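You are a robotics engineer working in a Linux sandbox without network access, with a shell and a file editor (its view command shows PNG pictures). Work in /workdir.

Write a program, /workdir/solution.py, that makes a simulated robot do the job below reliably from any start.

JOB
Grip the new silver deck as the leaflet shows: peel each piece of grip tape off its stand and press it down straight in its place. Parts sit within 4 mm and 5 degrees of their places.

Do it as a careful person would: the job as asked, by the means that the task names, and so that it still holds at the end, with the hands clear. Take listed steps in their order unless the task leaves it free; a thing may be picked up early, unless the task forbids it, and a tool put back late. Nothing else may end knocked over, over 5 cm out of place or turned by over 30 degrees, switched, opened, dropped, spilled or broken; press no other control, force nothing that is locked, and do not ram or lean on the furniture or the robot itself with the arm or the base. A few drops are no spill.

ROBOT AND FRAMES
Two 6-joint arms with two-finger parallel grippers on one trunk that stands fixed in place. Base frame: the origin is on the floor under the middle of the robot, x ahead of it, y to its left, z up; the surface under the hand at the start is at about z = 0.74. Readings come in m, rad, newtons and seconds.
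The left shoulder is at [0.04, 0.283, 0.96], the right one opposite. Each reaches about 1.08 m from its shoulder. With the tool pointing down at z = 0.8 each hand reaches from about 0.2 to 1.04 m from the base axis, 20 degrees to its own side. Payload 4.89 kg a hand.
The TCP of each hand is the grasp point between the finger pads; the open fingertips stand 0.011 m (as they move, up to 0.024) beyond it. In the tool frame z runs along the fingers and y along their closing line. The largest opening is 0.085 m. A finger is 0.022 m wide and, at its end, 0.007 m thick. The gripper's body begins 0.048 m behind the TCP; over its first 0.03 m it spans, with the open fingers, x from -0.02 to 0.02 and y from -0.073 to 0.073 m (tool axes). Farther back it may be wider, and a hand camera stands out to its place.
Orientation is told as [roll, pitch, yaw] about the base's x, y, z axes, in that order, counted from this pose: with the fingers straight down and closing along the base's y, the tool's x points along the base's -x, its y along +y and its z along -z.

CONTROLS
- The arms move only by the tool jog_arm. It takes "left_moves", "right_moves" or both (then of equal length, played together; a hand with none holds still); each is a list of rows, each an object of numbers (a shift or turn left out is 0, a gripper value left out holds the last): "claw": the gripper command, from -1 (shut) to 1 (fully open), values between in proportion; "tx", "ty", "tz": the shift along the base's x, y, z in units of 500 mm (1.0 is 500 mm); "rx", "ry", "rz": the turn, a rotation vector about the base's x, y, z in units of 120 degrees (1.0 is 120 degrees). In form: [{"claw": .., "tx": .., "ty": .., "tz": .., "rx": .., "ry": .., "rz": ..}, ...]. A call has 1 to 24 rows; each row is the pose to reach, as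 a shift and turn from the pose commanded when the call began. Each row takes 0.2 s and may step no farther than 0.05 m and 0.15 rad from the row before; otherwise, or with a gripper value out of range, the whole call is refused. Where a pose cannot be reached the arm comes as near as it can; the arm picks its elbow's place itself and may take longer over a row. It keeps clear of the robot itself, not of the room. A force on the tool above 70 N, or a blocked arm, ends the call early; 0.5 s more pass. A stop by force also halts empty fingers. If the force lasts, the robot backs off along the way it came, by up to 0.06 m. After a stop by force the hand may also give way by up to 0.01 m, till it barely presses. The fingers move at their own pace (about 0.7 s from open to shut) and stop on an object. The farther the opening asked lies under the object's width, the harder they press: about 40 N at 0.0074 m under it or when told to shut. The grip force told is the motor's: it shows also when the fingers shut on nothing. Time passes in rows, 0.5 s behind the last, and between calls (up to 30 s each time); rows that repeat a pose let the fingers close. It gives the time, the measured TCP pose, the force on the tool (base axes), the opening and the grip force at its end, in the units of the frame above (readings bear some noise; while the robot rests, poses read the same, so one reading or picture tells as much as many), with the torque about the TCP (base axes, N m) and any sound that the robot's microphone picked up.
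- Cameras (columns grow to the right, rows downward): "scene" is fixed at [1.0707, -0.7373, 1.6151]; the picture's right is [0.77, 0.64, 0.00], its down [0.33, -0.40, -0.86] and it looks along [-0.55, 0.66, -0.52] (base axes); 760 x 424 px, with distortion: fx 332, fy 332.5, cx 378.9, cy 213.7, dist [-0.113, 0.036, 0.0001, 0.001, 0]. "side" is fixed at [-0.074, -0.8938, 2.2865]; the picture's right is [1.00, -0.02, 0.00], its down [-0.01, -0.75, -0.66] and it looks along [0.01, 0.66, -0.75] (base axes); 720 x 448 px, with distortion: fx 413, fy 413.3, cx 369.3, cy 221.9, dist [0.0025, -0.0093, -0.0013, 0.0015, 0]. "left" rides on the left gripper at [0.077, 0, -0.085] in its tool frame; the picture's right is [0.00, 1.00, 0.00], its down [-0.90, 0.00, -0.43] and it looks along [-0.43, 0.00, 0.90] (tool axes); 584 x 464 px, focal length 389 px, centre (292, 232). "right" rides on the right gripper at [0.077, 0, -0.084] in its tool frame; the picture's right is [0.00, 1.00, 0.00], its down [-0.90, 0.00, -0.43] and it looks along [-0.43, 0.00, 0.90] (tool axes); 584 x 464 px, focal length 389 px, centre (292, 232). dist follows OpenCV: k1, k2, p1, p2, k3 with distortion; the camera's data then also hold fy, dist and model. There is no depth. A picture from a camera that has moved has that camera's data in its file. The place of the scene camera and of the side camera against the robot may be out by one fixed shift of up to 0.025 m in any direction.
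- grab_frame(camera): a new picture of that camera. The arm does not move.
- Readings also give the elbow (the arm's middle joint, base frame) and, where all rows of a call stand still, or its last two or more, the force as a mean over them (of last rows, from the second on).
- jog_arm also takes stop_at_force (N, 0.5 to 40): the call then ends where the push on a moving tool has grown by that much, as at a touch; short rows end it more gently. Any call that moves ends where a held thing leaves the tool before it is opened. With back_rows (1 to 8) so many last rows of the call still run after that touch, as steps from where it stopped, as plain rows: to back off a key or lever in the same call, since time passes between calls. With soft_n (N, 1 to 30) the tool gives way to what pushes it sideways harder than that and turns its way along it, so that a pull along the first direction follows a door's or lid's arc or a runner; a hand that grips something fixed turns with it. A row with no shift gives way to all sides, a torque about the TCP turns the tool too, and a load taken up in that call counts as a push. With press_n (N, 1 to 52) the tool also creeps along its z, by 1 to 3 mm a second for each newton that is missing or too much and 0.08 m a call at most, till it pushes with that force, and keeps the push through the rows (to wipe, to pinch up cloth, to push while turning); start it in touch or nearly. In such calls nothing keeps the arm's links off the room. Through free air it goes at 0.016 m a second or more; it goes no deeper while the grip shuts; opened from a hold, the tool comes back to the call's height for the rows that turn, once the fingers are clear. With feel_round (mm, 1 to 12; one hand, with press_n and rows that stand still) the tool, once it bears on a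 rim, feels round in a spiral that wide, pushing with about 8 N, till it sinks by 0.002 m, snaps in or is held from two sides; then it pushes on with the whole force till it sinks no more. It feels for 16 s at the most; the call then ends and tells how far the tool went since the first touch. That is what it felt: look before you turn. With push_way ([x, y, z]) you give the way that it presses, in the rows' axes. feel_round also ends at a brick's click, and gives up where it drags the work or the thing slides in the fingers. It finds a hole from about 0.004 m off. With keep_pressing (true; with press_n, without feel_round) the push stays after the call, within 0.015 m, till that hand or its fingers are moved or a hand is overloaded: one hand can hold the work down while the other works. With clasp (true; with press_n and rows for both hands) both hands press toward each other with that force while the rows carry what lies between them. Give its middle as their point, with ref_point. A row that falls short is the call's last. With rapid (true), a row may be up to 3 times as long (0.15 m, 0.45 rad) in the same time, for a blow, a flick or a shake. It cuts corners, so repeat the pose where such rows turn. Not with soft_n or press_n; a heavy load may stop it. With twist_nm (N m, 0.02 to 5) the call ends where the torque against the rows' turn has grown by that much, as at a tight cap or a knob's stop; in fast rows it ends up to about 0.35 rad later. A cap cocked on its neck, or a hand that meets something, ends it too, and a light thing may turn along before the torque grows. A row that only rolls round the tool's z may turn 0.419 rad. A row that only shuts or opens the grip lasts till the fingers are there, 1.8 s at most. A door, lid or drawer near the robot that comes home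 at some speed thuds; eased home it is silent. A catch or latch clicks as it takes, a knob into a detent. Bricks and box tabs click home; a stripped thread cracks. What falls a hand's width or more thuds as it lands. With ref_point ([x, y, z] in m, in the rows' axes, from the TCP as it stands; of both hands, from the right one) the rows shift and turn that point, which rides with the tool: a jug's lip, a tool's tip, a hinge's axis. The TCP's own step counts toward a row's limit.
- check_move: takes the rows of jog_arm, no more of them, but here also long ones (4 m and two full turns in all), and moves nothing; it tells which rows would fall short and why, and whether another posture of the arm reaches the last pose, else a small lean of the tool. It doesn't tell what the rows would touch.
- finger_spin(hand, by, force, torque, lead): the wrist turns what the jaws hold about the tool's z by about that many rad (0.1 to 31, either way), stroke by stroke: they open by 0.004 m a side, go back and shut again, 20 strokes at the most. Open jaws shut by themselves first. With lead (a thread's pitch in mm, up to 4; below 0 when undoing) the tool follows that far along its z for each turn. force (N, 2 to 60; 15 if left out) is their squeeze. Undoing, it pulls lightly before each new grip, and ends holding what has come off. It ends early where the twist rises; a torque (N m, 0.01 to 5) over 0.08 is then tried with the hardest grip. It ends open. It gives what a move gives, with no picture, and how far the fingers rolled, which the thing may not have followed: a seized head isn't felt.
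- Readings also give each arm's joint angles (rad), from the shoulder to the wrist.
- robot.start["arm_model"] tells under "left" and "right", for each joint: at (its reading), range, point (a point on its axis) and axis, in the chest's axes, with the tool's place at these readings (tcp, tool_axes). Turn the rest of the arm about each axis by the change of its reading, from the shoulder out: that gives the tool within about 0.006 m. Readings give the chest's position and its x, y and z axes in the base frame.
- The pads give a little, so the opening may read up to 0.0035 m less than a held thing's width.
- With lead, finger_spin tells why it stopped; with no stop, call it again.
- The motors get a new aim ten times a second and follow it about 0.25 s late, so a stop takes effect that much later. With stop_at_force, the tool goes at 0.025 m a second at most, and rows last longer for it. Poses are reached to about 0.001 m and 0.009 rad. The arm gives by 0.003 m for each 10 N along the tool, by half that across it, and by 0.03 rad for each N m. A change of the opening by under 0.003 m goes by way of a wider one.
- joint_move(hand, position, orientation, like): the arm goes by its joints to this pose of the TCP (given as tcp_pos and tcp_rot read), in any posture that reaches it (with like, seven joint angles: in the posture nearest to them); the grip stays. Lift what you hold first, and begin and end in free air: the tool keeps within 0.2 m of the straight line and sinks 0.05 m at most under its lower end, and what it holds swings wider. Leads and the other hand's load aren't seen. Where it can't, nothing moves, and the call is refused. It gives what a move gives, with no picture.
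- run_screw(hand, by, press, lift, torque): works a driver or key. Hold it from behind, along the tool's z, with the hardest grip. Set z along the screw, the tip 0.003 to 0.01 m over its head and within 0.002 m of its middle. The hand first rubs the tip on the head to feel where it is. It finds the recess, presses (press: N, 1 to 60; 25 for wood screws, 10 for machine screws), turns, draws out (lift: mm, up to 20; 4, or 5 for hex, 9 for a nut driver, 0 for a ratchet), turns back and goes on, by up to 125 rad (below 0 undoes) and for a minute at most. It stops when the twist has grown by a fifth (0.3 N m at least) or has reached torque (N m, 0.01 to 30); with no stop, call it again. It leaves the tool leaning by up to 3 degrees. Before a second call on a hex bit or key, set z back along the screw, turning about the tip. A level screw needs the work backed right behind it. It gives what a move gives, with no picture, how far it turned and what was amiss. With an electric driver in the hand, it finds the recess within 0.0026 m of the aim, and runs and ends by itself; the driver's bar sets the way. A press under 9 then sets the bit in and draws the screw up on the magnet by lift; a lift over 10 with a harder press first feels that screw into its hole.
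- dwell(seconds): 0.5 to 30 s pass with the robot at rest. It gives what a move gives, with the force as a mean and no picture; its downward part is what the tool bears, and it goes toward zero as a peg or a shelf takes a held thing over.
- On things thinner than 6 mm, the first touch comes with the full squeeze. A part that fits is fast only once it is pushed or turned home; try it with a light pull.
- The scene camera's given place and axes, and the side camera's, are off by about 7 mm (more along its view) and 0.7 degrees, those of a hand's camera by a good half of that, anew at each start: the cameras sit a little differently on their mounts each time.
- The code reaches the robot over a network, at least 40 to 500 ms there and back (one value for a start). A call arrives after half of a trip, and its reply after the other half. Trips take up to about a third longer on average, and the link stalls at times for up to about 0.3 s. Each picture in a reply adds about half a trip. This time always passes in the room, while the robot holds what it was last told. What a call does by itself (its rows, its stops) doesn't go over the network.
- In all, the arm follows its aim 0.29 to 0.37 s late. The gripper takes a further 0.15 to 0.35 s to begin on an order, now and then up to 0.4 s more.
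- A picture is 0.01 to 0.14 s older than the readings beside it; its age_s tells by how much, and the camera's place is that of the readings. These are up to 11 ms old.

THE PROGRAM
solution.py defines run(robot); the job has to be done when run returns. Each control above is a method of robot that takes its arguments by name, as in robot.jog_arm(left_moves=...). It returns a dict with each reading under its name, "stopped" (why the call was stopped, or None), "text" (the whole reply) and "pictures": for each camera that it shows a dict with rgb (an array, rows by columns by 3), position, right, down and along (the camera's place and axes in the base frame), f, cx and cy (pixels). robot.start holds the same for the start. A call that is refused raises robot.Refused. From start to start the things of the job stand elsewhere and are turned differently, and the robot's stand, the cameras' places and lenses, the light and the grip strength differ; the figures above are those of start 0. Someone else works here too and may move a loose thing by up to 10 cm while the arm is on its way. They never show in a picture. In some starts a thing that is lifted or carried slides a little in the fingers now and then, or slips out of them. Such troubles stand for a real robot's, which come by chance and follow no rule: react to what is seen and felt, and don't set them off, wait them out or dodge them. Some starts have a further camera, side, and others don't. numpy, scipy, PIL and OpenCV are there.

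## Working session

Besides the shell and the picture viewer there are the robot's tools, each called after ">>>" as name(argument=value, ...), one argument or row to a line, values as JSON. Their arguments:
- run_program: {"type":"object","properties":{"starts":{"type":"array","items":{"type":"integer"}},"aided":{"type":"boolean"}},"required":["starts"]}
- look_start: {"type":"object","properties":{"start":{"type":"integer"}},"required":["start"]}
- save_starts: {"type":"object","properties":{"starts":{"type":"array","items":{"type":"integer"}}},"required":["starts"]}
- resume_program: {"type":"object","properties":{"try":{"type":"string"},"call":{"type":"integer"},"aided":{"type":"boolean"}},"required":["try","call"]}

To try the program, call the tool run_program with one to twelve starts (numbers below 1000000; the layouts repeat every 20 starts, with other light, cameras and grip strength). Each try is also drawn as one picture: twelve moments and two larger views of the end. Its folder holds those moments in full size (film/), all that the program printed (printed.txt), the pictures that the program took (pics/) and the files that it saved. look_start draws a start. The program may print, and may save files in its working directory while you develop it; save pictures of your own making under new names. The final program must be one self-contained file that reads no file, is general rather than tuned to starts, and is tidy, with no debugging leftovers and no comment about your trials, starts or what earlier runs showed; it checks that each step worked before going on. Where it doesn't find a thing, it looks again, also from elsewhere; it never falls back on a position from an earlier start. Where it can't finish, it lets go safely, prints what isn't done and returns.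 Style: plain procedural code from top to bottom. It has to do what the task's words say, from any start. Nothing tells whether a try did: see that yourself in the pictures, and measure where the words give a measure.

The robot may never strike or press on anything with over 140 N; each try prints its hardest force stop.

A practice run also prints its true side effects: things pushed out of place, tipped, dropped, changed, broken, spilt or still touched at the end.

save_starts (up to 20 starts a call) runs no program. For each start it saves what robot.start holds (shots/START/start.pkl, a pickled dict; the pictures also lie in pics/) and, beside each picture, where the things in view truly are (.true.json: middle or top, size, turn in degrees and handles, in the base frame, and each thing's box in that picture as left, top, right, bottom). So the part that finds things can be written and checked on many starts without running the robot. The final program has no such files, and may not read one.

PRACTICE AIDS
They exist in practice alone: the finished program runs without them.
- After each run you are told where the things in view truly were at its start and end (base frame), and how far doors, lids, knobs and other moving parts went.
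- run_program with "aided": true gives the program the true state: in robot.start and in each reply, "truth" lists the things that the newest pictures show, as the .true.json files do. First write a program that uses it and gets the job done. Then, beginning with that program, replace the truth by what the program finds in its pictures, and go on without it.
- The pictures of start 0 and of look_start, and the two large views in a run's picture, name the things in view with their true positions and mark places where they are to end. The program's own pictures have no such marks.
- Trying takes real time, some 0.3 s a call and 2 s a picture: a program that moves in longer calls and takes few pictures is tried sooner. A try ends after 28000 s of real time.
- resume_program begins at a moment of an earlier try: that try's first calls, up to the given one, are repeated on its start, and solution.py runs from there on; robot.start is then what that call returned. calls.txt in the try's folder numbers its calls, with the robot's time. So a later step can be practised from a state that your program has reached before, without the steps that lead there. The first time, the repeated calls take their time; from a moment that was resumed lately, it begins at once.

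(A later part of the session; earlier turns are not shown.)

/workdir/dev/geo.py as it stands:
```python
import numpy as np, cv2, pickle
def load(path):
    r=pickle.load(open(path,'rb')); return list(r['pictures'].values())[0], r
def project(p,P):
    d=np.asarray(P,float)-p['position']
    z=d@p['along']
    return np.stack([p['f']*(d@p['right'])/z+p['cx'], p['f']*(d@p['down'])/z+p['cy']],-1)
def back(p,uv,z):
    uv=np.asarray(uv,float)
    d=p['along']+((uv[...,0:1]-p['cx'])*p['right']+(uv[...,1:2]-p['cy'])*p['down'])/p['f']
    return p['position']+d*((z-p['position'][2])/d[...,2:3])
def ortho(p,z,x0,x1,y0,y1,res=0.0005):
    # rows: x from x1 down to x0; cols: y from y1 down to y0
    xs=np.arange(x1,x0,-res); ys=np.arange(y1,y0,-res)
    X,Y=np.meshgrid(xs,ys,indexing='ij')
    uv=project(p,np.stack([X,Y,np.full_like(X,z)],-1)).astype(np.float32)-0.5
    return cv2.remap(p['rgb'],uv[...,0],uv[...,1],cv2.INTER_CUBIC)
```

```bash
cd /workdir; ls; cat build.sh; wc -l src/*; cat src/a_head.py src/b_arms.py
```

```text
__pycache__
build.sh
dev
pics
runs
shots
solution.py
src
start0
tmp
cat src/a_head.py src/b_arms.py src/c_eyes.py src/d_survey.py src/e_job.py > solution.py
if [ "$1" = final ]; then sed -i '/# DBG$/d' solution.py; fi
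python3 -m py_compile solution.py
  145 src/a_head.py
   97 src/b_arms.py
  168 src/c_eyes.py
   95 src/d_survey.py
  299 src/e_job.py
   16 src/t_survey.py
  820 total
"""Lay the nine pieces of grip tape on the scooter deck, in the leaflet's order.

The hand cameras find the deck and the pieces by their outlines. Each piece is
pinched by the end that overhangs its stand, peeled off, laid far end first,
measured, laid anew if it is off, let go and pressed down all over.
"""
import cv2
import numpy as np
from scipy.optimize import least_squares
from scipy.spatial.transform import Rotation

MM = 0.001
UP = np.array([0.0, 0.0, 1.0])
HANDS = ("left", "right")

# The kit, in mm. x runs across the deck and y toward its rear; the deck's own
# origin is the middle of the edge between its two prongs.
DECK_HALF = [(19, 0), (19, 90), (29, 90), (33, 84), (36, 61), (50.8, 25), (50.8, -412), (40, -453)]
OUTLINES = {
    "near strip": [(12.5, -39), (-12.5, -39), (-12.5, -19), (0.4, 17), (3.5, 39), (12.5, 39)],
    "far strip": [(-12.5, 39), (-3.5, 39), (-0.4, 17), (12.5, -19), (12.5, -39), (-12.5, -39)],
    "heel piece": [(-47, 30), (47, 30), (47, -16.2), (0, -30), (-47, -16.2)],
    "chevron": [(-47, 30), (0, 16.2), (47, 30), (47, -16.2), (0, -30), (-47, -16.2)],
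    "toe piece": [(-47, 30), (0, 16.2), (47, 30), (47, -30), (-47, -30)],
}
STAND_HEIGHT = 32.6  # of a piece on its stand, over the deck's top
OVERHANG = 33.5  # of its free end
FIRST_LEVEL = 0.74 + 40 * MM  # the deck's top, 40 mm over the table, until it is measured

# The leaflet's steps: colour, shape and the place of the piece's middle on the deck.
STEPS = [
    ("black", "near strip", (-35, 40)),
    ("black", "far strip", (35, 40)),
    ("blue", "heel piece", (0, -36)),
    ("black", "chevron", (0, -86.5)),
    ("blue", "chevron", (0, -137)),
    ("red", "chevron", (0, -187.5)),
    ("blue", "chevron", (0, -238)),
    ("black", "chevron", (0, -288.5)),
    ("blue", "toe piece", (0, -339)),
]

# How a shape is handled (mm, degrees). "tab" is its free end, "heading" its run from there and "bite" the
# width of tape between the fingers. "bearings" are the hand's possible (skew, side), and "pitch" is the spacing
# of the presses across the piece. "lay" takes the fingertips down as (along from the tab, height, slope): the
# far end lands first and stays put, and the steep finish lets the glued tab peel off the finger without a tug.
STRIP_HOLD = {
    "length": 78, "heading": -90, "bite": 9, "pitch": 14, "bearings": [(25, -1), (15, -1), (35, -1)],
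    "lay": [(46.4, 68, 45), (43.3, 56.5, 45), (33.2, 49.5, 45), (24.6, 39.6, 47), (19.7, 29.7, 50), (17, 19.8, 54),
            (14.7, 12, 57), (14.6, 10, 65), (14.7, 9, 73), (15.1, 8.5, 80)],
}
WIDE_HOLD = {
    "tab": (-47, 2), "length": 94, "heading": 0, "bite": 22, "pitch": 24,
    "bearings": [(0, 1), (-15, -1), (-25, -1), (-35, -1), (15, 1), (25, 1)],
    "lay": [(62, 86, 45), (58, 73, 45), (49, 69.7, 45), (38.4, 61.5, 45), (28.4, 49.2, 47), (22.5, 36.9, 50),
            (18.5, 24.6, 53), (15.9, 14, 57), (16.3, 13, 65), (17.1, 12.4, 73), (17.9, 12, 80)],
}
HOLDS = {
    "near strip": {**STRIP_HOLD, "tab": (8, 39)},
    "far strip": {**STRIP_HOLD, "tab": (-8, 39)},
    "heel piece": WIDE_HOLD,
    "chevron": WIDE_HOLD,
    "toe piece": {**WIDE_HOLD, "bearings": [(0, 1)]},  # the head tube leaves no room for a skewed hand
}

# The gripper. A finger is two hulls of (back from the tip, outward, half width), in mm.
TIP = 24 * MM
FINGER_HULLS = [
    [(0, 0, 11), (0, 7.5, 11), (37, 0, 11), (37, 12, 11)],
    [(36, -1, 14), (36, 14, 14), (43, 28, 14), (87, 55, 20), (87, -42, 20)],
]
TOOL_DOWN = np.diag([-1.0, 1.0, -1.0])
FAST, CARRY, STEADY, SLOW, FINE = np.array([40, 28, 14, 5, 3]) * MM  # travel in one row
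PRESS_FORCE = 24


class Trouble(Exception):
    """The job cannot go on."""


# ---------------------------------------------------------------- plane geometry

def turned(yaw):
    """The matrix of a turn in the plane."""
    return np.array([[np.cos(yaw), -np.sin(yaw)], [np.sin(yaw), np.cos(yaw)]])


def chain(frame, pose):
    """A pose (x, y, yaw) given within a frame, as seen from outside it."""
    return np.append(frame[:2] + turned(frame[2]) @ pose[:2], frame[2] + pose[2])


def within(frame, pose):
    """A pose as seen from within a frame."""
    return np.append((pose[:2] - frame[:2]) @ turned(frame[2]), pose[2] - frame[2])


def spot(frame, xy_mm, z):
    """The point at xy_mm within a frame, at height z."""
    return np.append(frame[:2] + turned(frame[2]) @ xy_mm * MM, z)


def edge_points(corners_mm):
    """Points every 3 mm along a clockwise line of corners, and their outward normals."""
    corners = np.array(corners_mm) * MM
    points, normals = [], []
    for a, b in zip(corners, corners[1:]):
        length = np.linalg.norm(b - a)
        count = max(2, int(length / (3 * MM)))
        points += [a + (b - a) * k / (count + 1) for k in range(1, count + 1)]
        normals += [np.array([a[1] - b[1], b[0] - a[0]]) / length] * count
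    return np.array(points), np.array(normals)


def from_tab(shape, points):
    """How many mm points of a piece lie from its free end."""
    hold = HOLDS[shape]
    return (points[:, :2] / MM - hold["tab"]) @ turned(np.radians(hold["heading"]))[:, 0]


def deck_model():
    """The deck's edges. A model's heights count from the deck's top; its normals point to the bright side."""
    points, normals = edge_points([(-x, y) for x, y in DECK_HALF[::-1]] + DECK_HALF)
    return {"points": np.column_stack([points, np.zeros(len(points))]), "normals": -normals}


def piece_model(shape, on_stand):
    """A piece's edges, as it lies on its stand (where the free end droops) or on the deck."""
    points, normals = edge_points(OUTLINES[shape] + OUTLINES[shape][:1])
    heights = np.full(len(points), 0.8 * MM)
    if on_stand:
        overhang = np.clip(1 - from_tab(shape, points) / OVERHANG, 0, 1)
        heights = (STAND_HEIGHT - 0.4 - 2 * overhang ** 1.5) * MM
    return {"shape": shape, "points": np.column_stack([points, heights]), "normals": normals}


def part_of(thing, keep):
    """The same thing with some of its edge points only."""
    return {**thing, "points": thing["points"][keep], "normals": thing["normals"][keep]}


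def in_room(points, pose, level):
    """A model's points in the base frame."""
    return np.column_stack([points[:, :2] @ turned(pose[2]).T + pose[:2], points[:, 2] + level])


# ---------------------------------------------------------------- moving the arms

def other_hand(hand):
    """The name of the other hand."""
    return "right" if hand == "left" else "left"


def tool_axes(heading, slope, skew=0, side=1):
    """Tool axes for fingers that point along a heading, sloping down, one above the other (degrees).

    skew swings the tool about its closing line; side 1 puts the camera to the heading's left.
    """
    level_axes = np.array([[0, 0, 1], [side, 0, 0], [0, side, 0]])
    return Rotation.from_euler("ZYZ", [heading, slope, skew], degrees=True).as_matrix() @ level_axes


def read_pose(reply, hand):
    """The measured place of the shut fingertips, and the tool's axes."""
    axes = Rotation.from_euler("xyz", reply[hand + "_tcp_rot"]).as_matrix() @ TOOL_DOWN
    return np.array(reply[hand + "_tcp_pos"]) + TIP * axes[:, 2], axes


def turn_between(axes, new_axes):
    """The rotation vector that takes axes to new_axes."""
    return Rotation.from_matrix(new_axes @ axes.T).as_rotvec()


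def row_to(arm, tip, axes):
    """The row that takes an arm from its commanded pose to this one."""
    shift = (tip - arm["tip"] - TIP * (axes[:, 2] - arm["axes"][:, 2])) / 0.5
    turn = turn_between(arm["axes"], axes) / np.radians(120)
    return dict(zip(("tx", "ty", "tz", "rx", "ry", "rz"), np.append(shift, turn).tolist()))


def in_reach(job, hand, path):
    """Whether the arm could follow these waypoints."""
    rows = [row_to(job["arms"][hand], tip, axes) for tip, axes, _ in path]
    return "fall short" not in job["robot"].check_move(**{hand + "_moves": rows})["text"]


def move(job, hand, path, opening=None, **stops):
    """Take the fingertips through (tip, axes, pace) waypoints. Tells whether they got through."""
    arm = job["arms"][hand]
    poses, tip, axes = [], arm["tip"], arm["axes"]
    for goal, goal_axes, pace in path:
        turn = turn_between(axes, goal_axes)
        count = int(np.ceil(max(0.5, np.linalg.norm(goal - tip) / pace, np.linalg.norm(turn) / 0.14)))
        for share in np.arange(1, count + 1) / count:
            poses.append((tip + share * (goal - tip), Rotation.from_rotvec(share * turn).as_matrix() @ axes))
        tip, axes = goal, goal_axes
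    claw = {} if opening is None else {"claw": 2 * opening / 0.085 - 1}
    while poses:
        rows = []
        for pose in poses[:24]:
            row = row_to(arm, *pose)
            if max(map(abs, row.values())) > 1:
                break
            rows.append({**row, **claw})
        reply = job["reply"] = job["robot"].jog_arm(**{hand + "_moves": rows}, **stops)
        if reply["stopped"] or "out of reach" in reply["text"]:
            log("STOP", hand, reply["stopped"], reply[hand + "_force"], [line for line in reply["text"].split("\n") if "reach" in line])  # DBG
            arm["tip"], arm["axes"] = read_pose(reply, hand)
            return False
        arm["tip"], arm["axes"] = poses[len(rows) - 1]
        poses = poses[len(rows):]
    return True


def set_fingers(job, hand, opening):
    """Open or shut the fingers where the hand stands; gives the opening they reach."""
    arm = job["arms"][hand]
    move(job, hand, [(arm["tip"], arm["axes"], SLOW)], opening)
    return job["reply"][hand + "_grip_width"]


def rise(job, hand, height):
    """The waypoint straight above the hand, at no less than this height."""
    arm = job["arms"][hand]
    return np.append(arm["tip"][:2], max(height, arm["tip"][2])), arm["axes"], FAST


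def park(job, hand):
    """Lift the hand over the tallest things on the table and draw it back to its own side."""
    arm = job["arms"][hand]
    rest = np.array([0.5, 0.5 if hand == "left" else -0.5, job["level"] + 0.28])
    if np.linalg.norm(arm["tip"] - rest) > 0.02:
        drawn_back = np.array([min(arm["tip"][0], 0.65), arm["tip"][1], rest[2]])
        move(job, hand, [rise(job, hand, job["level"] + 0.14), (drawn_back, arm["axes"], FAST),
                         (rest, TOOL_DOWN, FAST)])


def stretch(hand, tip, axes):
    """How far the arm must stretch for a pose, as a share of its reach."""
    shoulder = np.array([0.06, 0.42 if hand == "left" else -0.42, 0.96])
    return np.linalg.norm(tip - 0.266 * axes[:, 2] - shoulder) / 0.92
```

```bash
cd /workdir; cat src/c_eyes.py src/d_survey.py
```

```text
# ---------------------------------------------------------------- seeing

def project(view, mount, points):
    """Pixels of points. mount is how the camera sits against its given pose: a shift and a turn."""
    seen = (points - view["position"]) @ view["axes"] - mount[:3]
    seen = seen @ Rotation.from_rotvec(mount[3:]).as_matrix()
    return view["f"] * seen[..., :2] / np.maximum(seen[..., 2:], 0.01) + view["centre"]


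def sample(image, pixels):
    """The image's values at a grid of pixels; 0 outside it."""
    pixels = np.clip(pixels, -9, 9999).astype(np.float32)
    return cv2.remap(image, pixels[..., 0], pixels[..., 1], cv2.INTER_LINEAR)


def look(job, hand):
    """A picture from a hand's camera, with a mask of what the fingers leave free."""
    picture = job["robot"].grab_frame(camera=hand)["pictures"][hand]
    rgb = np.asarray(picture["rgb"], np.float32)
    camera_axes = np.column_stack([picture[name] for name in ("right", "down", "along")])
    view = {
        "hand": hand,
        "position": np.array(picture["position"]),
        "axes": Rotation.from_matrix(camera_axes).as_matrix(),
        "f": picture["f"],
        "centre": np.array([picture["cx"], picture["cy"]]) - 0.5,
        "rgb": rgb,
        "light": cv2.GaussianBlur(np.log(rgb[..., 1] + 20), (0, 0), 0.7),  # all tapes are dark in green
    }
    tip, axes = read_pose(job["reply"], hand)
    half_gap = job["reply"][hand + "_grip_width"] / 2
    drawn_in = np.interp(half_gap, [0.0125, 0.025, 0.035, 0.0425], [0, 0.003, 0.008, 0.013])
    free = np.zeros(rgb.shape[:2], np.uint8)
    free[1:-1, 1:-1] = 1
    for hull in np.array(FINGER_HULLS[0]) * MM, np.array(FINGER_HULLS[1]) * MM:
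        for side in (-1, 1):
            corners = np.array([(x, side * (half_gap + out), -drawn_in - back)
                                for back, out, half in hull for x in (-half, half)])
            pixels = project(view, job["mounts"][hand], tip + corners @ axes.T)
            cv2.fillConvexPoly(free, cv2.convexHull(pixels.astype(np.int32)), 0)
    view["free"] = cv2.erode(free, np.ones((21, 21), np.uint8))
    return view


def visible(job, view, thing):
    """Which of a thing's edge points the picture should show."""
    pixels = project(view, job["mounts"][view["hand"]], in_room(thing["points"], thing["pose"], job["level"]))
    return sample(view["free"], pixels[None])[0] > 0


def search(job, view, thing, reach, turns, most=1):
    """The best matches of a thing's outline within reach of its pose, as (score, pose); 1 is a perfect score."""
    middle = thing["points"][:, :2].mean(axis=0)
    spokes = thing["points"][:, :2] - middle
    centre = chain(thing["pose"], np.append(middle, 0))
    span, rim = int(reach / MM), int(np.linalg.norm(spokes, axis=1).max() / MM) + 2
    line = np.arange(-span - rim, span + rim + 1) * MM
    height = job["level"] + np.median(thing["points"][:, 2])
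    grid = np.stack(np.broadcast_arrays(centre[0] + line[:, None], centre[1] + line, height), axis=-1)
    pixels = project(view, job["mounts"][view["hand"]], grid)
    along_x, along_y = np.gradient(cv2.GaussianBlur(sample(view["light"], pixels), (0, 0), 0.8))
    weight = sample(view["free"], pixels) / (np.hypot(along_x, along_y) + 0.02) / len(spokes)
    along_x, along_y = along_x * weight, along_y * weight

    size = 2 * span + 1
    yaws = centre[2] + np.radians(turns)
    scores = np.zeros((len(yaws), size, size), np.float32)
    for score, yaw in zip(scores, yaws):
        cells = np.rint(spokes @ turned(yaw).T / MM).astype(int) + rim
        for (i, j), (nx, ny) in zip(cells, (thing["normals"] @ turned(yaw).T).tolist()):
            score += nx * along_x[i:i + size, j:j + size] + ny * along_y[i:i + size, j:j + size]
    matches = []
    for _ in range(most):
        k, i, j = np.unravel_index(np.argmax(scores), scores.shape)
        found = np.array([centre[0] + (i - span) * MM, centre[1] + (j - span) * MM, yaws[k]])
        matches.append((float(scores[k, i, j]), chain(found, np.append(-middle, 0))))
        scores[:, max(0, i - 40):i + 40, max(0, j - 40):j + 40] = 0
    return matches


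def trace_edges(job, view, thing, reach):
    """The picture's edges within reach (pixels) of a thing's outline: model points, pixels, edge normals."""
    shown = part_of(thing, visible(job, view, thing))
    if not len(shown["points"]):
        return np.zeros((0, 3)), np.zeros((0, 2)), np.zeros((0, 2))
    mount = job["mounts"][view["hand"]]
    points = in_room(shown["points"], thing["pose"], job["level"])
    normals = np.pad(shown["normals"] @ turned(thing["pose"][2]).T, ((0, 0), (0, 1)))
    pixels = project(view, mount, points)
    along = project(view, mount, points + MM * np.cross(UP, normals)) - pixels
    along /= np.linalg.norm(along, axis=1, keepdims=True) + 1e-9
    across = along[:, ::-1] * [-1, 1]
    steps = np.arange(-reach - 1, reach + 1.1, 0.5)
    profiles = np.mean([sample(view["light"], (pixels + aside * along)[:, None] + across[:, None] * steps[:, None])
                        for aside in (-1.5, 0, 1.5)], axis=0)
    slopes = profiles[:, 2:] - profiles[:, :-2]
    best = np.argmax(slopes[:, 1:-1], axis=1) + 1
    before, peak, after = (slopes[np.arange(len(best)), best + k] for k in (-1, 0, 1))
    offsets = steps[best + 1] + 0.25 * np.clip((before - after) / (before - 2 * peak + after - 1e-9), -1, 1)
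    clear = (peak > 0.06) & (peak >= np.maximum(before, after))
    return shown["points"][clear], (pixels + across * offsets[:, None])[clear], across[clear]


def misfit(view, mount, level, pose, edges):
    """How many pixels traced edges lie from a model at this pose."""
    points, pixels, across = edges
    return np.sum((project(view, mount, in_room(points, pose, level)) - pixels) * across, axis=1)


def agreement(job, view, thing):
    """The share of a thing's visible outline that the picture shows where it should be."""
    edges = trace_edges(job, view, thing, 2)
    return len(edges[0]) / max(12, visible(job, view, thing).sum())


def refine(job, view, thing):
    """The pose, close to the thing's own, at which its outline fits the picture best."""
    mount, pose = job["mounts"][view["hand"]], thing["pose"]
    unit = np.array([MM, MM, np.radians(1)])
    for reach in (4, 2):
        edges = trace_edges(job, view, {**thing, "pose": pose}, reach)
        fit = least_squares(
            lambda change: np.append(misfit(view, mount, job["level"], pose + change * unit, edges), 0.2 * change),
            np.zeros(3), loss="cauchy", f_scale=reach / 4)
        pose = pose + fit.x * unit
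    return pose


def locate(job, view, thing, reach, swing):
    """Find a thing within reach and swing (degrees) of its pose; None if the picture does not show it there."""
    rough = search(job, view, thing, reach, np.arange(-swing, swing + 1, 2))[0][1]
    found = {**thing, "pose": refine(job, view, {**thing, "pose": rough})}
    return found["pose"] if agreement(job, view, found) > 0.6 else None


def colour_of(job, view, piece):
    """Whether the inside of a piece is black, blue or red."""
    inside = in_room(piece["points"] * [0.4, 0.4, 1], piece["pose"], job["level"])
    pixels = project(view, job["mounts"][view["hand"]], inside)
    red, green, blue = np.median(sample(view["rgb"], pixels[None])[0], axis=0) + 10
    if red > 1.6 * max(green, blue):
        return "red"
    return "blue" if blue > 1.45 * max(red, green) else "black"


def adjust(job, sightings, things):
    """Fit the things' poses, the deck's height and the cameras' mounts to (view, thing, edges) sightings."""
    unit = np.concatenate([[MM], np.tile([MM] * 3 + [np.radians(0.1)] * 3, 2),
                           np.tile([MM, MM, np.radians(1)], len(things))])
    first = np.concatenate([[job["level"]], *(job["mounts"][hand] for hand in HANDS),
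                            *(thing["pose"] for thing in things)])

    def unpack(change):
        values = first + change * unit
        return values[0], dict(zip(HANDS, values[1:13].reshape(2, 6))), values[13:].reshape(-1, 3)

    def misfits(change):
        level, mounts, poses = unpack(change)
        return np.concatenate([misfit(view, mounts[view["hand"]], level, poses[index], edges)
                               for view, index, edges in sightings] + [0.05 * change])

    change = least_squares(misfits, np.zeros(len(unit)), loss="soft_l1", max_nfev=12).x
    change = least_squares(misfits, change, loss="cauchy", f_scale=0.5, max_nfev=12).x
    job["level"], job["mounts"], poses = unpack(change)
    for thing, pose in zip(things, poses):
        thing["pose"] = pose


# ---------------------------------------------------------------- finding the kit

def take_view(job, hand, tip, axes):
    """Go to a pose in free air and take a picture from there."""
    move(job, hand, [(tip, axes, FAST)] * 2)
    return look(job, hand)


def find_deck(job):
    """Look over the table, from one place after another, for the deck's pronged rear end."""
    deck = job["deck"]
    rear = part_of(deck, deck["points"][:, 1] > -70 * MM)
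    for hand, x, y in [("left", 0.64, 0.22), ("left", 0.76, 0.32), ("left", 0.74, 0.08), ("left", 0.5, 0.25),
                       ("right", 0.64, -0.1)]:
        for other in HANDS:
            park(job, other)
        view = take_view(job, hand, np.array([x, y, job["level"] + 0.33]), TOOL_DOWN)
        rear["pose"] = np.array([x + 0.16, y, 0.0])
        score, rear["pose"] = search(job, view, rear, 0.25, np.arange(-40, 41, 2))[0]
        if score > 0.35:
            deck["pose"] = refine(job, view, rear)
            deck["pose"] = refine(job, view, deck)
            return True
    return False


def find_pieces(job, views):
    """The pieces that lie on stands beside the deck, each with its pose and colour."""
    deck_pose = job["deck"]["pose"]
    matches = []
    for view in views:
        beneath = np.append(view["position"][:2] + [0.1, 0], deck_pose[2])
        for shape in OUTLINES:
            model = {**piece_model(shape, on_stand=True), "pose": beneath}
            matches += [(score, view, {**model, "pose": pose})
                        for score, pose in search(job, view, model, 0.33, np.arange(-6, 7, 3), most=6)]
    pieces = []
    for score, view, piece in sorted(matches, key=lambda match: -match[0]):
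        beside_deck = 0.09 < -within(deck_pose, piece["pose"])[0] < 0.3
        apart = all(np.linalg.norm((piece["pose"] - other["pose"])[:2]) > 0.06 for other in pieces)
        if score > 0.6 and beside_deck and apart:
            pieces.append({**piece, "colour": colour_of(job, view, piece)})
    return pieces


def survey_once(job):
    """View the kit from several sides with each hand; this also shows how the cameras sit on their mounts."""
    deck = job["deck"]
    yaw = np.degrees(deck["pose"][2])
    stations = {
        "left": [((-160, 10), 0.3, (90, 90, 0, 1)), ((-130, 190), 0.2, (-90, 60, 15, -1)),
                 ((-100, -30), 0.17, (0, 85, 0, 1)), ((-215, -30), 0.17, (0, 48, 0, 1))],
        "right": [((-160, -410), 0.3, (90, 90, 0, 1)), ((-170, -500), 0.22, (90, 60, -15, 1)),
                  ((-130, -290), 0.2, (0, 80, 0, 1)), ((-215, -340), 0.17, (0, 48, 0, 1))],
    }
    views = {}
    for hand in HANDS:
        park(job, other_hand(hand))
        views[hand] = [take_view(job, hand, spot(deck["pose"], xy, job["level"] + height),
                                 tool_axes(yaw + heading, *bearing))
                       for xy, height, (heading, *bearing) in stations[hand]]
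    job["pieces"] = find_pieces(job, [views[hand][0] for hand in HANDS])
    things = [deck] + job["pieces"]
    all_views = views["left"] + views["right"]

    sightings = []
    for view in all_views:
        for index, thing in enumerate(things):
            shown = part_of(thing, visible(job, view, thing))
            if len(shown["points"]) >= min(60, 0.8 * len(thing["points"])):
                pose = locate(job, view, shown, 28 * MM, 2)
                if pose is not None:
                    sightings.append((view, index, trace_edges(job, view, {**thing, "pose": pose}, 4)))
    if not sightings:
        return False
    adjust(job, sightings, things)
    for reach in (4, 2):
        adjust(job, [(view, index, trace_edges(job, view, thing, reach))
                     for view in all_views for index, thing in enumerate(things)], things)
    shares = [np.average([agreement(job, view, thing) for thing in things],
                         weights=[visible(job, view, thing).sum() + 1e-6 for thing in things]) for view in all_views]
    log("SHARES", np.round(shares, 2), "level", job["level"] * 1000, "deck", deck["pose"] * U, "mounts", [(m * ([1000] * 3 + [57.3] * 3)).round(2).tolist() for m in job["mounts"].values()], len(job["pieces"]))  # DBG
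    return min(shares) > 0.55


def survey(job):
    """Find the deck and the pieces afresh, until all the views agree on where they are."""
    for _ in range(3):
        if find_deck(job) and survey_once(job):
            return
        job["mounts"] = {hand: np.zeros(6) for hand in HANDS}
        job["level"] = FIRST_LEVEL
    raise Trouble("the deck was not found")
```

```bash
cd /workdir; cat src/e_job.py
```

```text
# ---------------------------------------------------------------- handling a piece

def waypoint(job, grip, pose, along, height, slope, pace):
    """A waypoint over a piece at this pose: mm along it from its tab, mm over the deck's top, degrees of slope."""
    hold = HOLDS[grip["piece"]["shape"]]
    heading = np.degrees(pose[2]) + hold["heading"]
    xy = hold["tab"] + along * turned(np.radians(hold["heading"]))[:, 0]
    lead = hold["bite"] / 2 * abs(np.sin(np.radians(grip["skew"]))) * MM  # of a skewed finger's front corner
    tip = spot(pose, xy, job["level"] + height * MM) - lead * tool_axes(heading, slope)[:, 2]
    return tip, tool_axes(heading, slope, grip["skew"], grip["side"]), pace


def pick_path(job, grip):
    """The waypoints over a piece's stand, behind its tab and round its tab, and then those that peel it off."""
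    def at(along, height, slope, pace):
        return waypoint(job, grip, grip["piece"]["pose"], along, STAND_HEIGHT + height, slope, pace)

    tip, axes, _ = at(12, 2.5, 25, SLOW)
    return [at(-30, 100, 40, FAST), (tip - 0.026 * axes[:, 2], axes, STEADY), (tip, axes, SLOW),
            at(14, 14, 35, SLOW), at(19, 32, 45, SLOW), at(27, 55, 50, SLOW), at(35, 110, 50, STEADY)]


def carry_path(job, grip, place):
    """The waypoints that take a hanging piece along the row of stands and then over its place."""
    deck_pose = job["deck"]["pose"]
    in_row = chain(deck_pose, np.array([within(deck_pose, grip["piece"]["pose"])[0], place[1], 0]))
    along, _, slope = HOLDS[grip["piece"]["shape"]]["lay"][0]
    return [waypoint(job, grip, in_row, 35, STAND_HEIGHT + 110, 50, CARRY),
            waypoint(job, grip, chain(deck_pose, place), along, 125, slope, CARRY)]


def lay_path(job, grip, pose, height=0):
    """The waypoints that roll a hanging piece down at this pose."""
    return [waypoint(job, grip, pose, along, height + over, slope, FINE if over < 25 else SLOW)
            for along, over, slope in HOLDS[grip["piece"]["shape"]]["lay"]]


def close_to(goal, pose, limit):
    """Whether a pose was found, and lies within so many mm of the goal, and a quarter more degrees."""
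    if pose is None:
        return False
    error = within(goal, pose)
    return np.linalg.norm(error[:2]) < limit * MM and abs(np.degrees(error[2])) < 1.25 * limit


def whole_path(job, grip, place):
    """All the waypoints from a piece's stand to its place."""
    goal = chain(job["deck"]["pose"], place)
    return pick_path(job, grip) + carry_path(job, grip, place) + lay_path(job, grip, goal)


def choose_grip(job, piece, place):
    """The nearer hand, in the first bearing that reaches all the way from the piece's stand to its place."""
    grips = {hand: [{"piece": piece, "hand": hand, "skew": skew, "side": side}
                    for skew, side in HOLDS[piece["shape"]]["bearings"]] for hand in HANDS}
    effort = {hand: max(stretch(hand, tip, axes) for tip, axes, _ in whole_path(job, grips[hand][0], place))
              for hand in HANDS}
    for hand in sorted(HANDS, key=effort.get):
        park(job, other_hand(hand))
        for grip in grips[hand]:
            path = whole_path(job, grip, place)
            if np.linalg.norm(turn_between(job["arms"][hand]["axes"], path[0][1])) > 2:
                park(job, hand)  # unwinds the wrist
            tip, axes, pace = path[1]
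            spare = (tip - np.array([0.015, 0, 0]), axes, pace)  # leaves room between the arm and the trunk
            if in_reach(job, hand, [rise(job, hand, job["level"] + 0.08), path[0], spare] + path[1:]):
                log("  grip", piece["colour"], piece["shape"], hand, grip["skew"], round(effort[hand], 3))  # DBG
                return grip
    raise Trouble(f"the {piece['colour']} {piece['shape']} is out of reach")


def peel(job, grip):
    """Pinch a piece's free end and peel it off its stand. Tells whether it came off."""
    hand, piece = grip["hand"], grip["piece"]
    above = pick_path(job, grip)[0]
    if not move(job, hand, [rise(job, hand, job["level"] + 0.08), above, above], opening=0.03):
        return False
    view = look(job, hand)
    pose = locate(job, view, piece, 12 * MM, 4)
    log("  pick", None if pose is None else within(piece["pose"], pose) * U, job["reply"]["clock"])  # DBG
    if pose is None or colour_of(job, view, {**piece, "pose": pose}) != piece["colour"]:
        return False
    if not close_to(piece["pose"], pose, 3):
        piece["pose"] = pose

    above, behind, pinch, *lift = pick_path(job, grip)
    if move(job, hand, [behind]) and move(job, hand, [pinch], stop_at_force=8) and set_fingers(job, hand, 0) < 3 * MM:
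        log("  shut", job["reply"][hand + "_grip_width"], job["reply"][hand + "_force"])  # DBG
        move(job, hand, lift + lift[-1:])
        log("  peeled", job["reply"][hand + "_grip_width"], job["reply"][hand + "_force"])  # DBG
        return locate(job, look(job, hand), piece, 12 * MM, 8) is None
    move(job, hand, [behind, above], opening=0.03)
    return False


def carry(job, grip, place):
    """Carry a piece over its place; if the deck has been moved meanwhile, find it anew."""
    hand, deck = grip["hand"], job["deck"]
    path = carry_path(job, grip, place)
    for _ in range(3):
        move(job, hand, path + path[-1:])
        view = look(job, hand)
        seen = {**deck, "pose": refine(job, view, deck)}
        log("  hover", within(chain(deck["pose"], place), chain(seen["pose"], place)) * U, round(agreement(job, view, seen), 2), job["reply"][hand + "_grip_width"])  # DBG
        if agreement(job, view, seen) > 0.5 and close_to(chain(deck["pose"], place), chain(seen["pose"], place), 3):
            return
        before = deck["pose"]
        survey(job)
        grip["piece"]["pose"] = chain(deck["pose"], within(before, grip["piece"]["pose"]))
        path = carry_path(job, grip, place)
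        for either in HANDS:
            park(job, either)
    raise Trouble("the deck is not where it was found")


def lay(job, grip, goal):
    """Roll the piece down and loosen the fingers; lay it anew until it stays in place. Tells whether it does."""
    hand, shape = grip["hand"], grip["piece"]["shape"]
    model = {**piece_model(shape, on_stand=False), "pose": goal}
    flat = part_of(model, from_tab(shape, model["points"]) > 38)
    aim = goal
    for attempt in range(7):
        path = lay_path(job, grip, aim)
        move(job, hand, [(*path[0][:2], STEADY)] + [path[0]] * 2 + path[1:])
        view = look(job, hand)
        held = locate(job, view, flat, 16 * MM, 14)
        log("  lay", None if held is None else within(goal, held) * U, job["reply"][hand + "_grip_width"], job["reply"][hand + "_force"])  # DBG
        if held is not None: log("  end", within(goal, refine(job, view, {**part_of(model, from_tab(shape, model["points"]) > HOLDS[shape]["length"] - 12), "pose": held})) * U, "deck", within(goal, chain(refine(job, view, job["deck"]), within(job["deck"]["pose"], goal))) * U, visible(job, view, flat).mean().round(2), round(agreement(job, view, {**flat, "pose": held}), 2), (read_pose(job["reply"], hand)[0] - path[-1][0]) * 1000)  # DBG
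        if close_to(goal, held, 1.5 + 0.2 * attempt):
            set_fingers(job, hand, 0.012)  # a tab that clings to a finger now drags the piece along
            loose = locate(job, look(job, hand), flat, 16 * MM, 14)
            log("  loose", None if loose is None else within(held, loose) * U, job["reply"][hand + "_force"])  # DBG
            if close_to(held, loose, 1.8) and close_to(goal, loose, 3):
                return True
            set_fingers(job, hand, 0)
        elif held is not None:
            aim = chain(goal, within(goal, aim) - 0.8 * within(goal, held))
        move(job, hand, path[-2::-1])
    return False


def let_go(job):
    """Open the fingers little by little, so that the tab slides down the rear one and lies flat, and rise."""
    hand = job["grip"]["hand"]
    arm = job["arms"][hand]
    for opening in (0.017, 0.022, 0.027, 0.032, 0.044):
        set_fingers(job, hand, opening)
        if opening in (0.022, 0.044) and "goal" in job: model = {**piece_model(job["grip"]["piece"]["shape"], False), "pose": job["goal"]}; pose = locate(job, look(job, hand), part_of(model, from_tab(model["shape"], model["points"]) > 45), 16 * MM, 14); log("  open", opening, None if pose is None else within(job["goal"], pose) * U)  # DBG
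    move(job, hand, [(arm["tip"] + np.array([-0.01, 0, 0.06]), arm["axes"], STEADY)] * 2)
    job["grip"] = None


def put_back(job):
    """Roll a piece that is still held down on its stand, and let go of it."""
    grip = job["grip"]
    if grip is not None:
        hand = grip["hand"]
        path = lay_path(job, grip, grip["piece"]["pose"], STAND_HEIGHT)
        move(job, hand, [rise(job, hand, job["level"] + 0.145), pick_path(job, grip)[-1], path[0]])
        move(job, hand, path, stop_at_force=15)
        let_go(job)


def press_spots(shape):
    """Spots (mm) that cover a piece, in rows from its far end to its tab."""
    hold = HOLDS[shape]
    frame = turned(np.radians(hold["heading"]))
    outline = (np.array(OUTLINES[shape]) @ frame).astype(np.float32)
    half = hold["length"] / 2 - 6
    spots = []
    for row, along in enumerate(np.linspace(half, -half, int(np.ceil(half / 6)) + 1)):
        inside = [across for across in range(-30, 31) if cv2.pointPolygonTest(outline, (along, across), False) >= 0]
        count = int(np.ceil((inside[-1] - inside[0]) / hold["pitch"]))
        middles = np.linspace(inside[0], inside[-1], 2 * count + 1)[1::2]
        spots += [frame @ [along, across] for across in middles[::(-1) ** row]]
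    return spots


def press(job, grip, pose):
    """Press a laid piece down all over with the shut fingertips. Tells whether each round of presses bore on it."""
    hand = grip["hand"]
    spots = [spot(pose, xy, job["level"] + MM) for xy in press_spots(grip["piece"]["shape"])]
    for slope in (90, 80, 70, 62, 55):
        axes = tool_axes(np.degrees(job["deck"]["pose"][2]), slope, 0, grip["side"])
        if max(stretch(hand, point, axes) for point in spots) < 0.96:
            break
    if slope < 90:  # a leaning hand touches with the edge of its lower finger
        spots = [point + 7 * MM * grip["side"] * axes[:, 1] for point in spots]
    hover = 6 * MM * UP
    move(job, hand, [(spots[0] + 0.04 * UP, axes, FAST), (spots[0] + hover, axes, STEADY)], opening=0.0)

    # The arm gives like a spring, so the depth aimed at under the tape sets the force.
    depth, last, firm = 9 * MM, spots[0], True
    for batch in [spots[:1]] + [spots[k:k + 3] for k in range(0, len(spots), 3)]:
        for _ in range(4):
            path = []
            for point in batch:
                path += [(last + hover, axes, FAST), (point + hover, axes, FAST), (point - 2.5 * MM * UP, axes, FINE)]
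                path += [(point - depth * UP, axes, FAST)] * 3
                last = point
            if move(job, hand, path):
                force = job["reply"][hand + "_force"][2]
                log("  press", slope, round(depth * 1000, 1), job["reply"][hand + "_force"])  # DBG
                depth = float(np.clip(depth + (PRESS_FORCE - force) * 0.4 * MM, 4 * MM, 20 * MM))
                if force > 0.7 * PRESS_FORCE:
                    break
        else:
            firm = False
    move(job, hand, [(last + hover, axes, STEADY)] + [(last + 0.08 * UP, axes, FAST)] * 2)
    return firm


def bring(job, colour, shape, place):
    """Take such a piece off its stand and lay it in its place, starting afresh when that fails. Gives its grip."""
    for _ in range(4):
        goal = chain(job["deck"]["pose"], place)
        fitting = [piece for piece in job["pieces"] if (piece["colour"], piece["shape"]) == (colour, shape)]
        if fitting:
            piece = min(fitting, key=lambda piece: np.linalg.norm((piece["pose"] - goal)[:2]))
            grip = choose_grip(job, piece, place)
            if peel(job, grip):
                job["grip"] = grip
                job["pieces"] = [other for other in job["pieces"] if other is not piece]
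                carry(job, grip, place)
                job["goal"] = chain(job["deck"]["pose"], place)  # DBG
                if lay(job, grip, chain(job["deck"]["pose"], place)):
                    let_go(job)
                    return grip
                job.pop("goal")  # DBG
                put_back(job)
        survey(job)
    raise Trouble(f"the {colour} {shape} could not be brought to its place")


def find_laid(job, hand, laid):
    """Find a piece on the deck, from where the hand stands or else from straight above."""
    pose = locate(job, look(job, hand), laid, 20 * MM, 14)
    if pose is None:
        above = spot(laid["pose"], (-110, 0), job["level"] + 0.16)
        move(job, hand, [rise(job, hand, above[2])])
        pose = locate(job, take_view(job, hand, above, TOOL_DOWN), laid, 20 * MM, 14)
    return pose


def do_step(job, colour, shape, place_mm):
    """One step of the leaflet. Tells whether the piece ended within the allowed 4 mm and 5 degrees."""
    deck, place = job["deck"], np.append(place_mm, 0) * MM
    grip = bring(job, colour, shape, place)
    goal = chain(deck["pose"], place)
    laid = {**piece_model(shape, on_stand=False), "pose": goal}
    pose = find_laid(job, grip["hand"], laid)
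    log("  released", None if pose is None else within(goal, pose) * U)  # DBG
    if pose is None:
        raise Trouble(f"the {colour} {shape} is not on the deck")
    if not press(job, grip, pose):
        raise Trouble(f"the {colour} {shape} could not be pressed down")
    pose = find_laid(job, grip["hand"], laid)
    log("  pressed", None if pose is None else within(goal, pose) * U, job["reply"]["clock"])  # DBG
    if pose is None:
        raise Trouble(f"the {colour} {shape} is not on the deck")

    # From now on the piece's edges help to find the deck.
    on_deck = within(deck["pose"], pose)
    deck["points"] = np.vstack([deck["points"], in_room(laid["points"], on_deck, 0)])
    deck["normals"] = np.vstack([deck["normals"], laid["normals"] @ turned(on_deck[2]).T])
    return close_to(goal, pose, 4)


U = np.array([1000, 1000, 57.3])  # DBG
def log(*a):  # DBG
    with open("log.txt", "a") as f: print(*a, file=f)  # DBG
np.set_printoptions(precision=2, suppress=True, linewidth=200)  # DBG
def run(robot):
    job = {
        "robot": robot,
        "reply": robot.start,
        "arms": {hand: dict(zip(("tip", "axes"), read_pose(robot.start, hand))) for hand in HANDS},
        "mounts": {hand: np.zeros(6) for hand in HANDS},
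        "level": FIRST_LEVEL,
        "deck": deck_model(),
        "pieces": [],
        "grip": None,
    }
    undone = list(STEPS)
    try:
        survey(job)
        for step in STEPS:
            if do_step(job, *step):
                undone.remove(step)
    except (Trouble, robot.Refused) as trouble:
        print(f"Stopped: {trouble}.")
        put_back(job)
    for hand in HANDS:
        park(job, hand)
    for step in undone:
        print(f"Not done: piece {STEPS.index(step) + 1}, the {step[0]} {step[1]}, is not pressed down in its place.")
    if not undone:
        print("All nine pieces are pressed down in their places.")
```

```bash
cd /workdir; cat dev/leaf.py; ls runs | tail -30; ls runs/027_start40 | head -20; ls start0 start0/pics
```

```text
import sys; sys.path.insert(0,'/workdir/dev')
from geo import *
d='/workdir/runs/005_start0/'
P=[load(d+f'l{k}.pkl')[0]['rgb'][::-1,::-1].copy() for k in range(1,8)]
g=cv2.cvtColor(P[1],cv2.COLOR_RGB2GRAY).astype(float)
def line(pts,vertical,w=2):
    out=[]
    (x0,y0),(x1,y1)=pts
    for t in np.linspace(0,1,60):
        x=x0+(x1-x0)*t;y=y0+(y1-y0)*t
        yi=int(round(y));xi=int(round(x))
        if vertical:
            seg=g[yi,xi-w:xi+w+1]; wt=np.maximum(seg.max()-seg-10,0)+1e-6; out.append((xi-w+wt@np.arange(2*w+1)/wt.sum(),yi))
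        else:
            seg=g[yi-w:yi+w+1,xi]; wt=np.maximum(seg.max()-seg-10,0)+1e-6; out.append((xi,yi-w+wt@np.arange(2*w+1)/wt.sum()))
    vx,vy,x,y=cv2.fitLine(np.float32(out),cv2.DIST_HUBER,0,.01,.01).ravel()
    return np.cross([x,y,1],[x+vx,y+vy,1])
Lf=line([(110,130),(116,345)],True,6); Rt=line([(492,130),(480,345)],True,4); T=line([(180,113),(430,115)],False,6); B=line([(125,354),(470,357)],False,4)
cs=[np.cross(a,b) for a,b in [(Lf,T),(Rt,T),(Rt,B),(Lf,B)]]; cs=np.float32([c[:2]/c[2] for c in cs]); print(cs)
W,Hh=2100,1400
K=np.array([[389,0,291.5],[0,389,231.5],[0,0,1]])
H=cv2.getPerspectiveTransform(np.float32([[0,0],[1,0],[1,1],[0,1]]),cs); M=np.linalg.inv(K)@H
asp=np.linalg.norm(M[:,1])/np.linalg.norm(M[:,0]); print('aspect',asp, 'ortho', M[:,0]@M[:,1]/np.linalg.norm(M[:,1])/np.linalg.norm(M[:,0]))
H=cv2.getPerspectiveTransform(np.float32([[0,0],[W,0],[W,W*asp],[0,W*asp]]),cs)
S=np.array([[1,0,50],[0,1,530],[0,0,1.]]); H=H@S; W=2000
ref=cv2.warpPerspective(P[1],H,(W,500),flags=cv2.INTER_CUBIC|cv2.WARP_INVERSE_MAP)
acc=[]
sift=cv2.SIFT_create()
for im in P:
    big=cv2.resize(im,None,fx=4,fy=4,interpolation=cv2.INTER_CUBIC)
    k1,d1=sift.detectAndCompute(ref,None);k2,d2=sift.detectAndCompute(big,None)
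    m=[a for a,b in cv2.BFMatcher().knnMatch(d1,d2,k=2) if a.distance<0.75*b.distance]
    Hm,_=cv2.findHomography(np.float32([k1[a.queryIdx].pt for a in m]),np.float32([k2[a.trainIdx].pt for a in m]),cv2.RANSAC,3)
    hp=lambda x:(lambda y:y-cv2.GaussianBlur(y,(0,0),20))(cv2.cvtColor(x,cv2.COLOR_RGB2GRAY).astype(np.float32))
    cc,Hm=cv2.findTransformECC(hp(ref),hp(big),Hm.astype(np.float32),cv2.MOTION_HOMOGRAPHY,(3,60,1e-6),None,3); print(cc)
    acc.append(cv2.warpPerspective(big,Hm,(W,500),flags=cv2.INTER_CUBIC|cv2.WARP_INVERSE_MAP).astype(float))
av=np.mean(acc,0); np.save('tmp/leaf.npy',av)
o=np.clip((av/150)**0.6*255,0,255).astype(np.uint8)
cv2.imwrite('tmp/leaf.png',o[:,:,::-1])
cv2.imwrite('tmp/leaf2.png',cv2.resize(o[60:440,0:700,::-1],None,fx=2.5,fy=2.5,interpolation=cv2.INTER_CUBIC))
020_start4
021_start0
021_start11
021_start12
021_start13
021_start15
021_start17
021_start18
021_start19
021_start3
021_start4
021_start5
021_start8
022_start17
023_start17
024_start17
025_start17
026_start17
027_start40
027_start41
027_start42
027_start43
027_start44
027_start46
027_start48
027_start51
027_start52
027_start54
027_start57
027_start58
calls.txt
film
film.png
log.txt
pics
printed.txt
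solution.py
start0:
pics

start0/pics:
000_left.json
000_left.png
000_right.json
000_right.png
000_scene.json
000_scene.png
000_side.json
000_side.png
```

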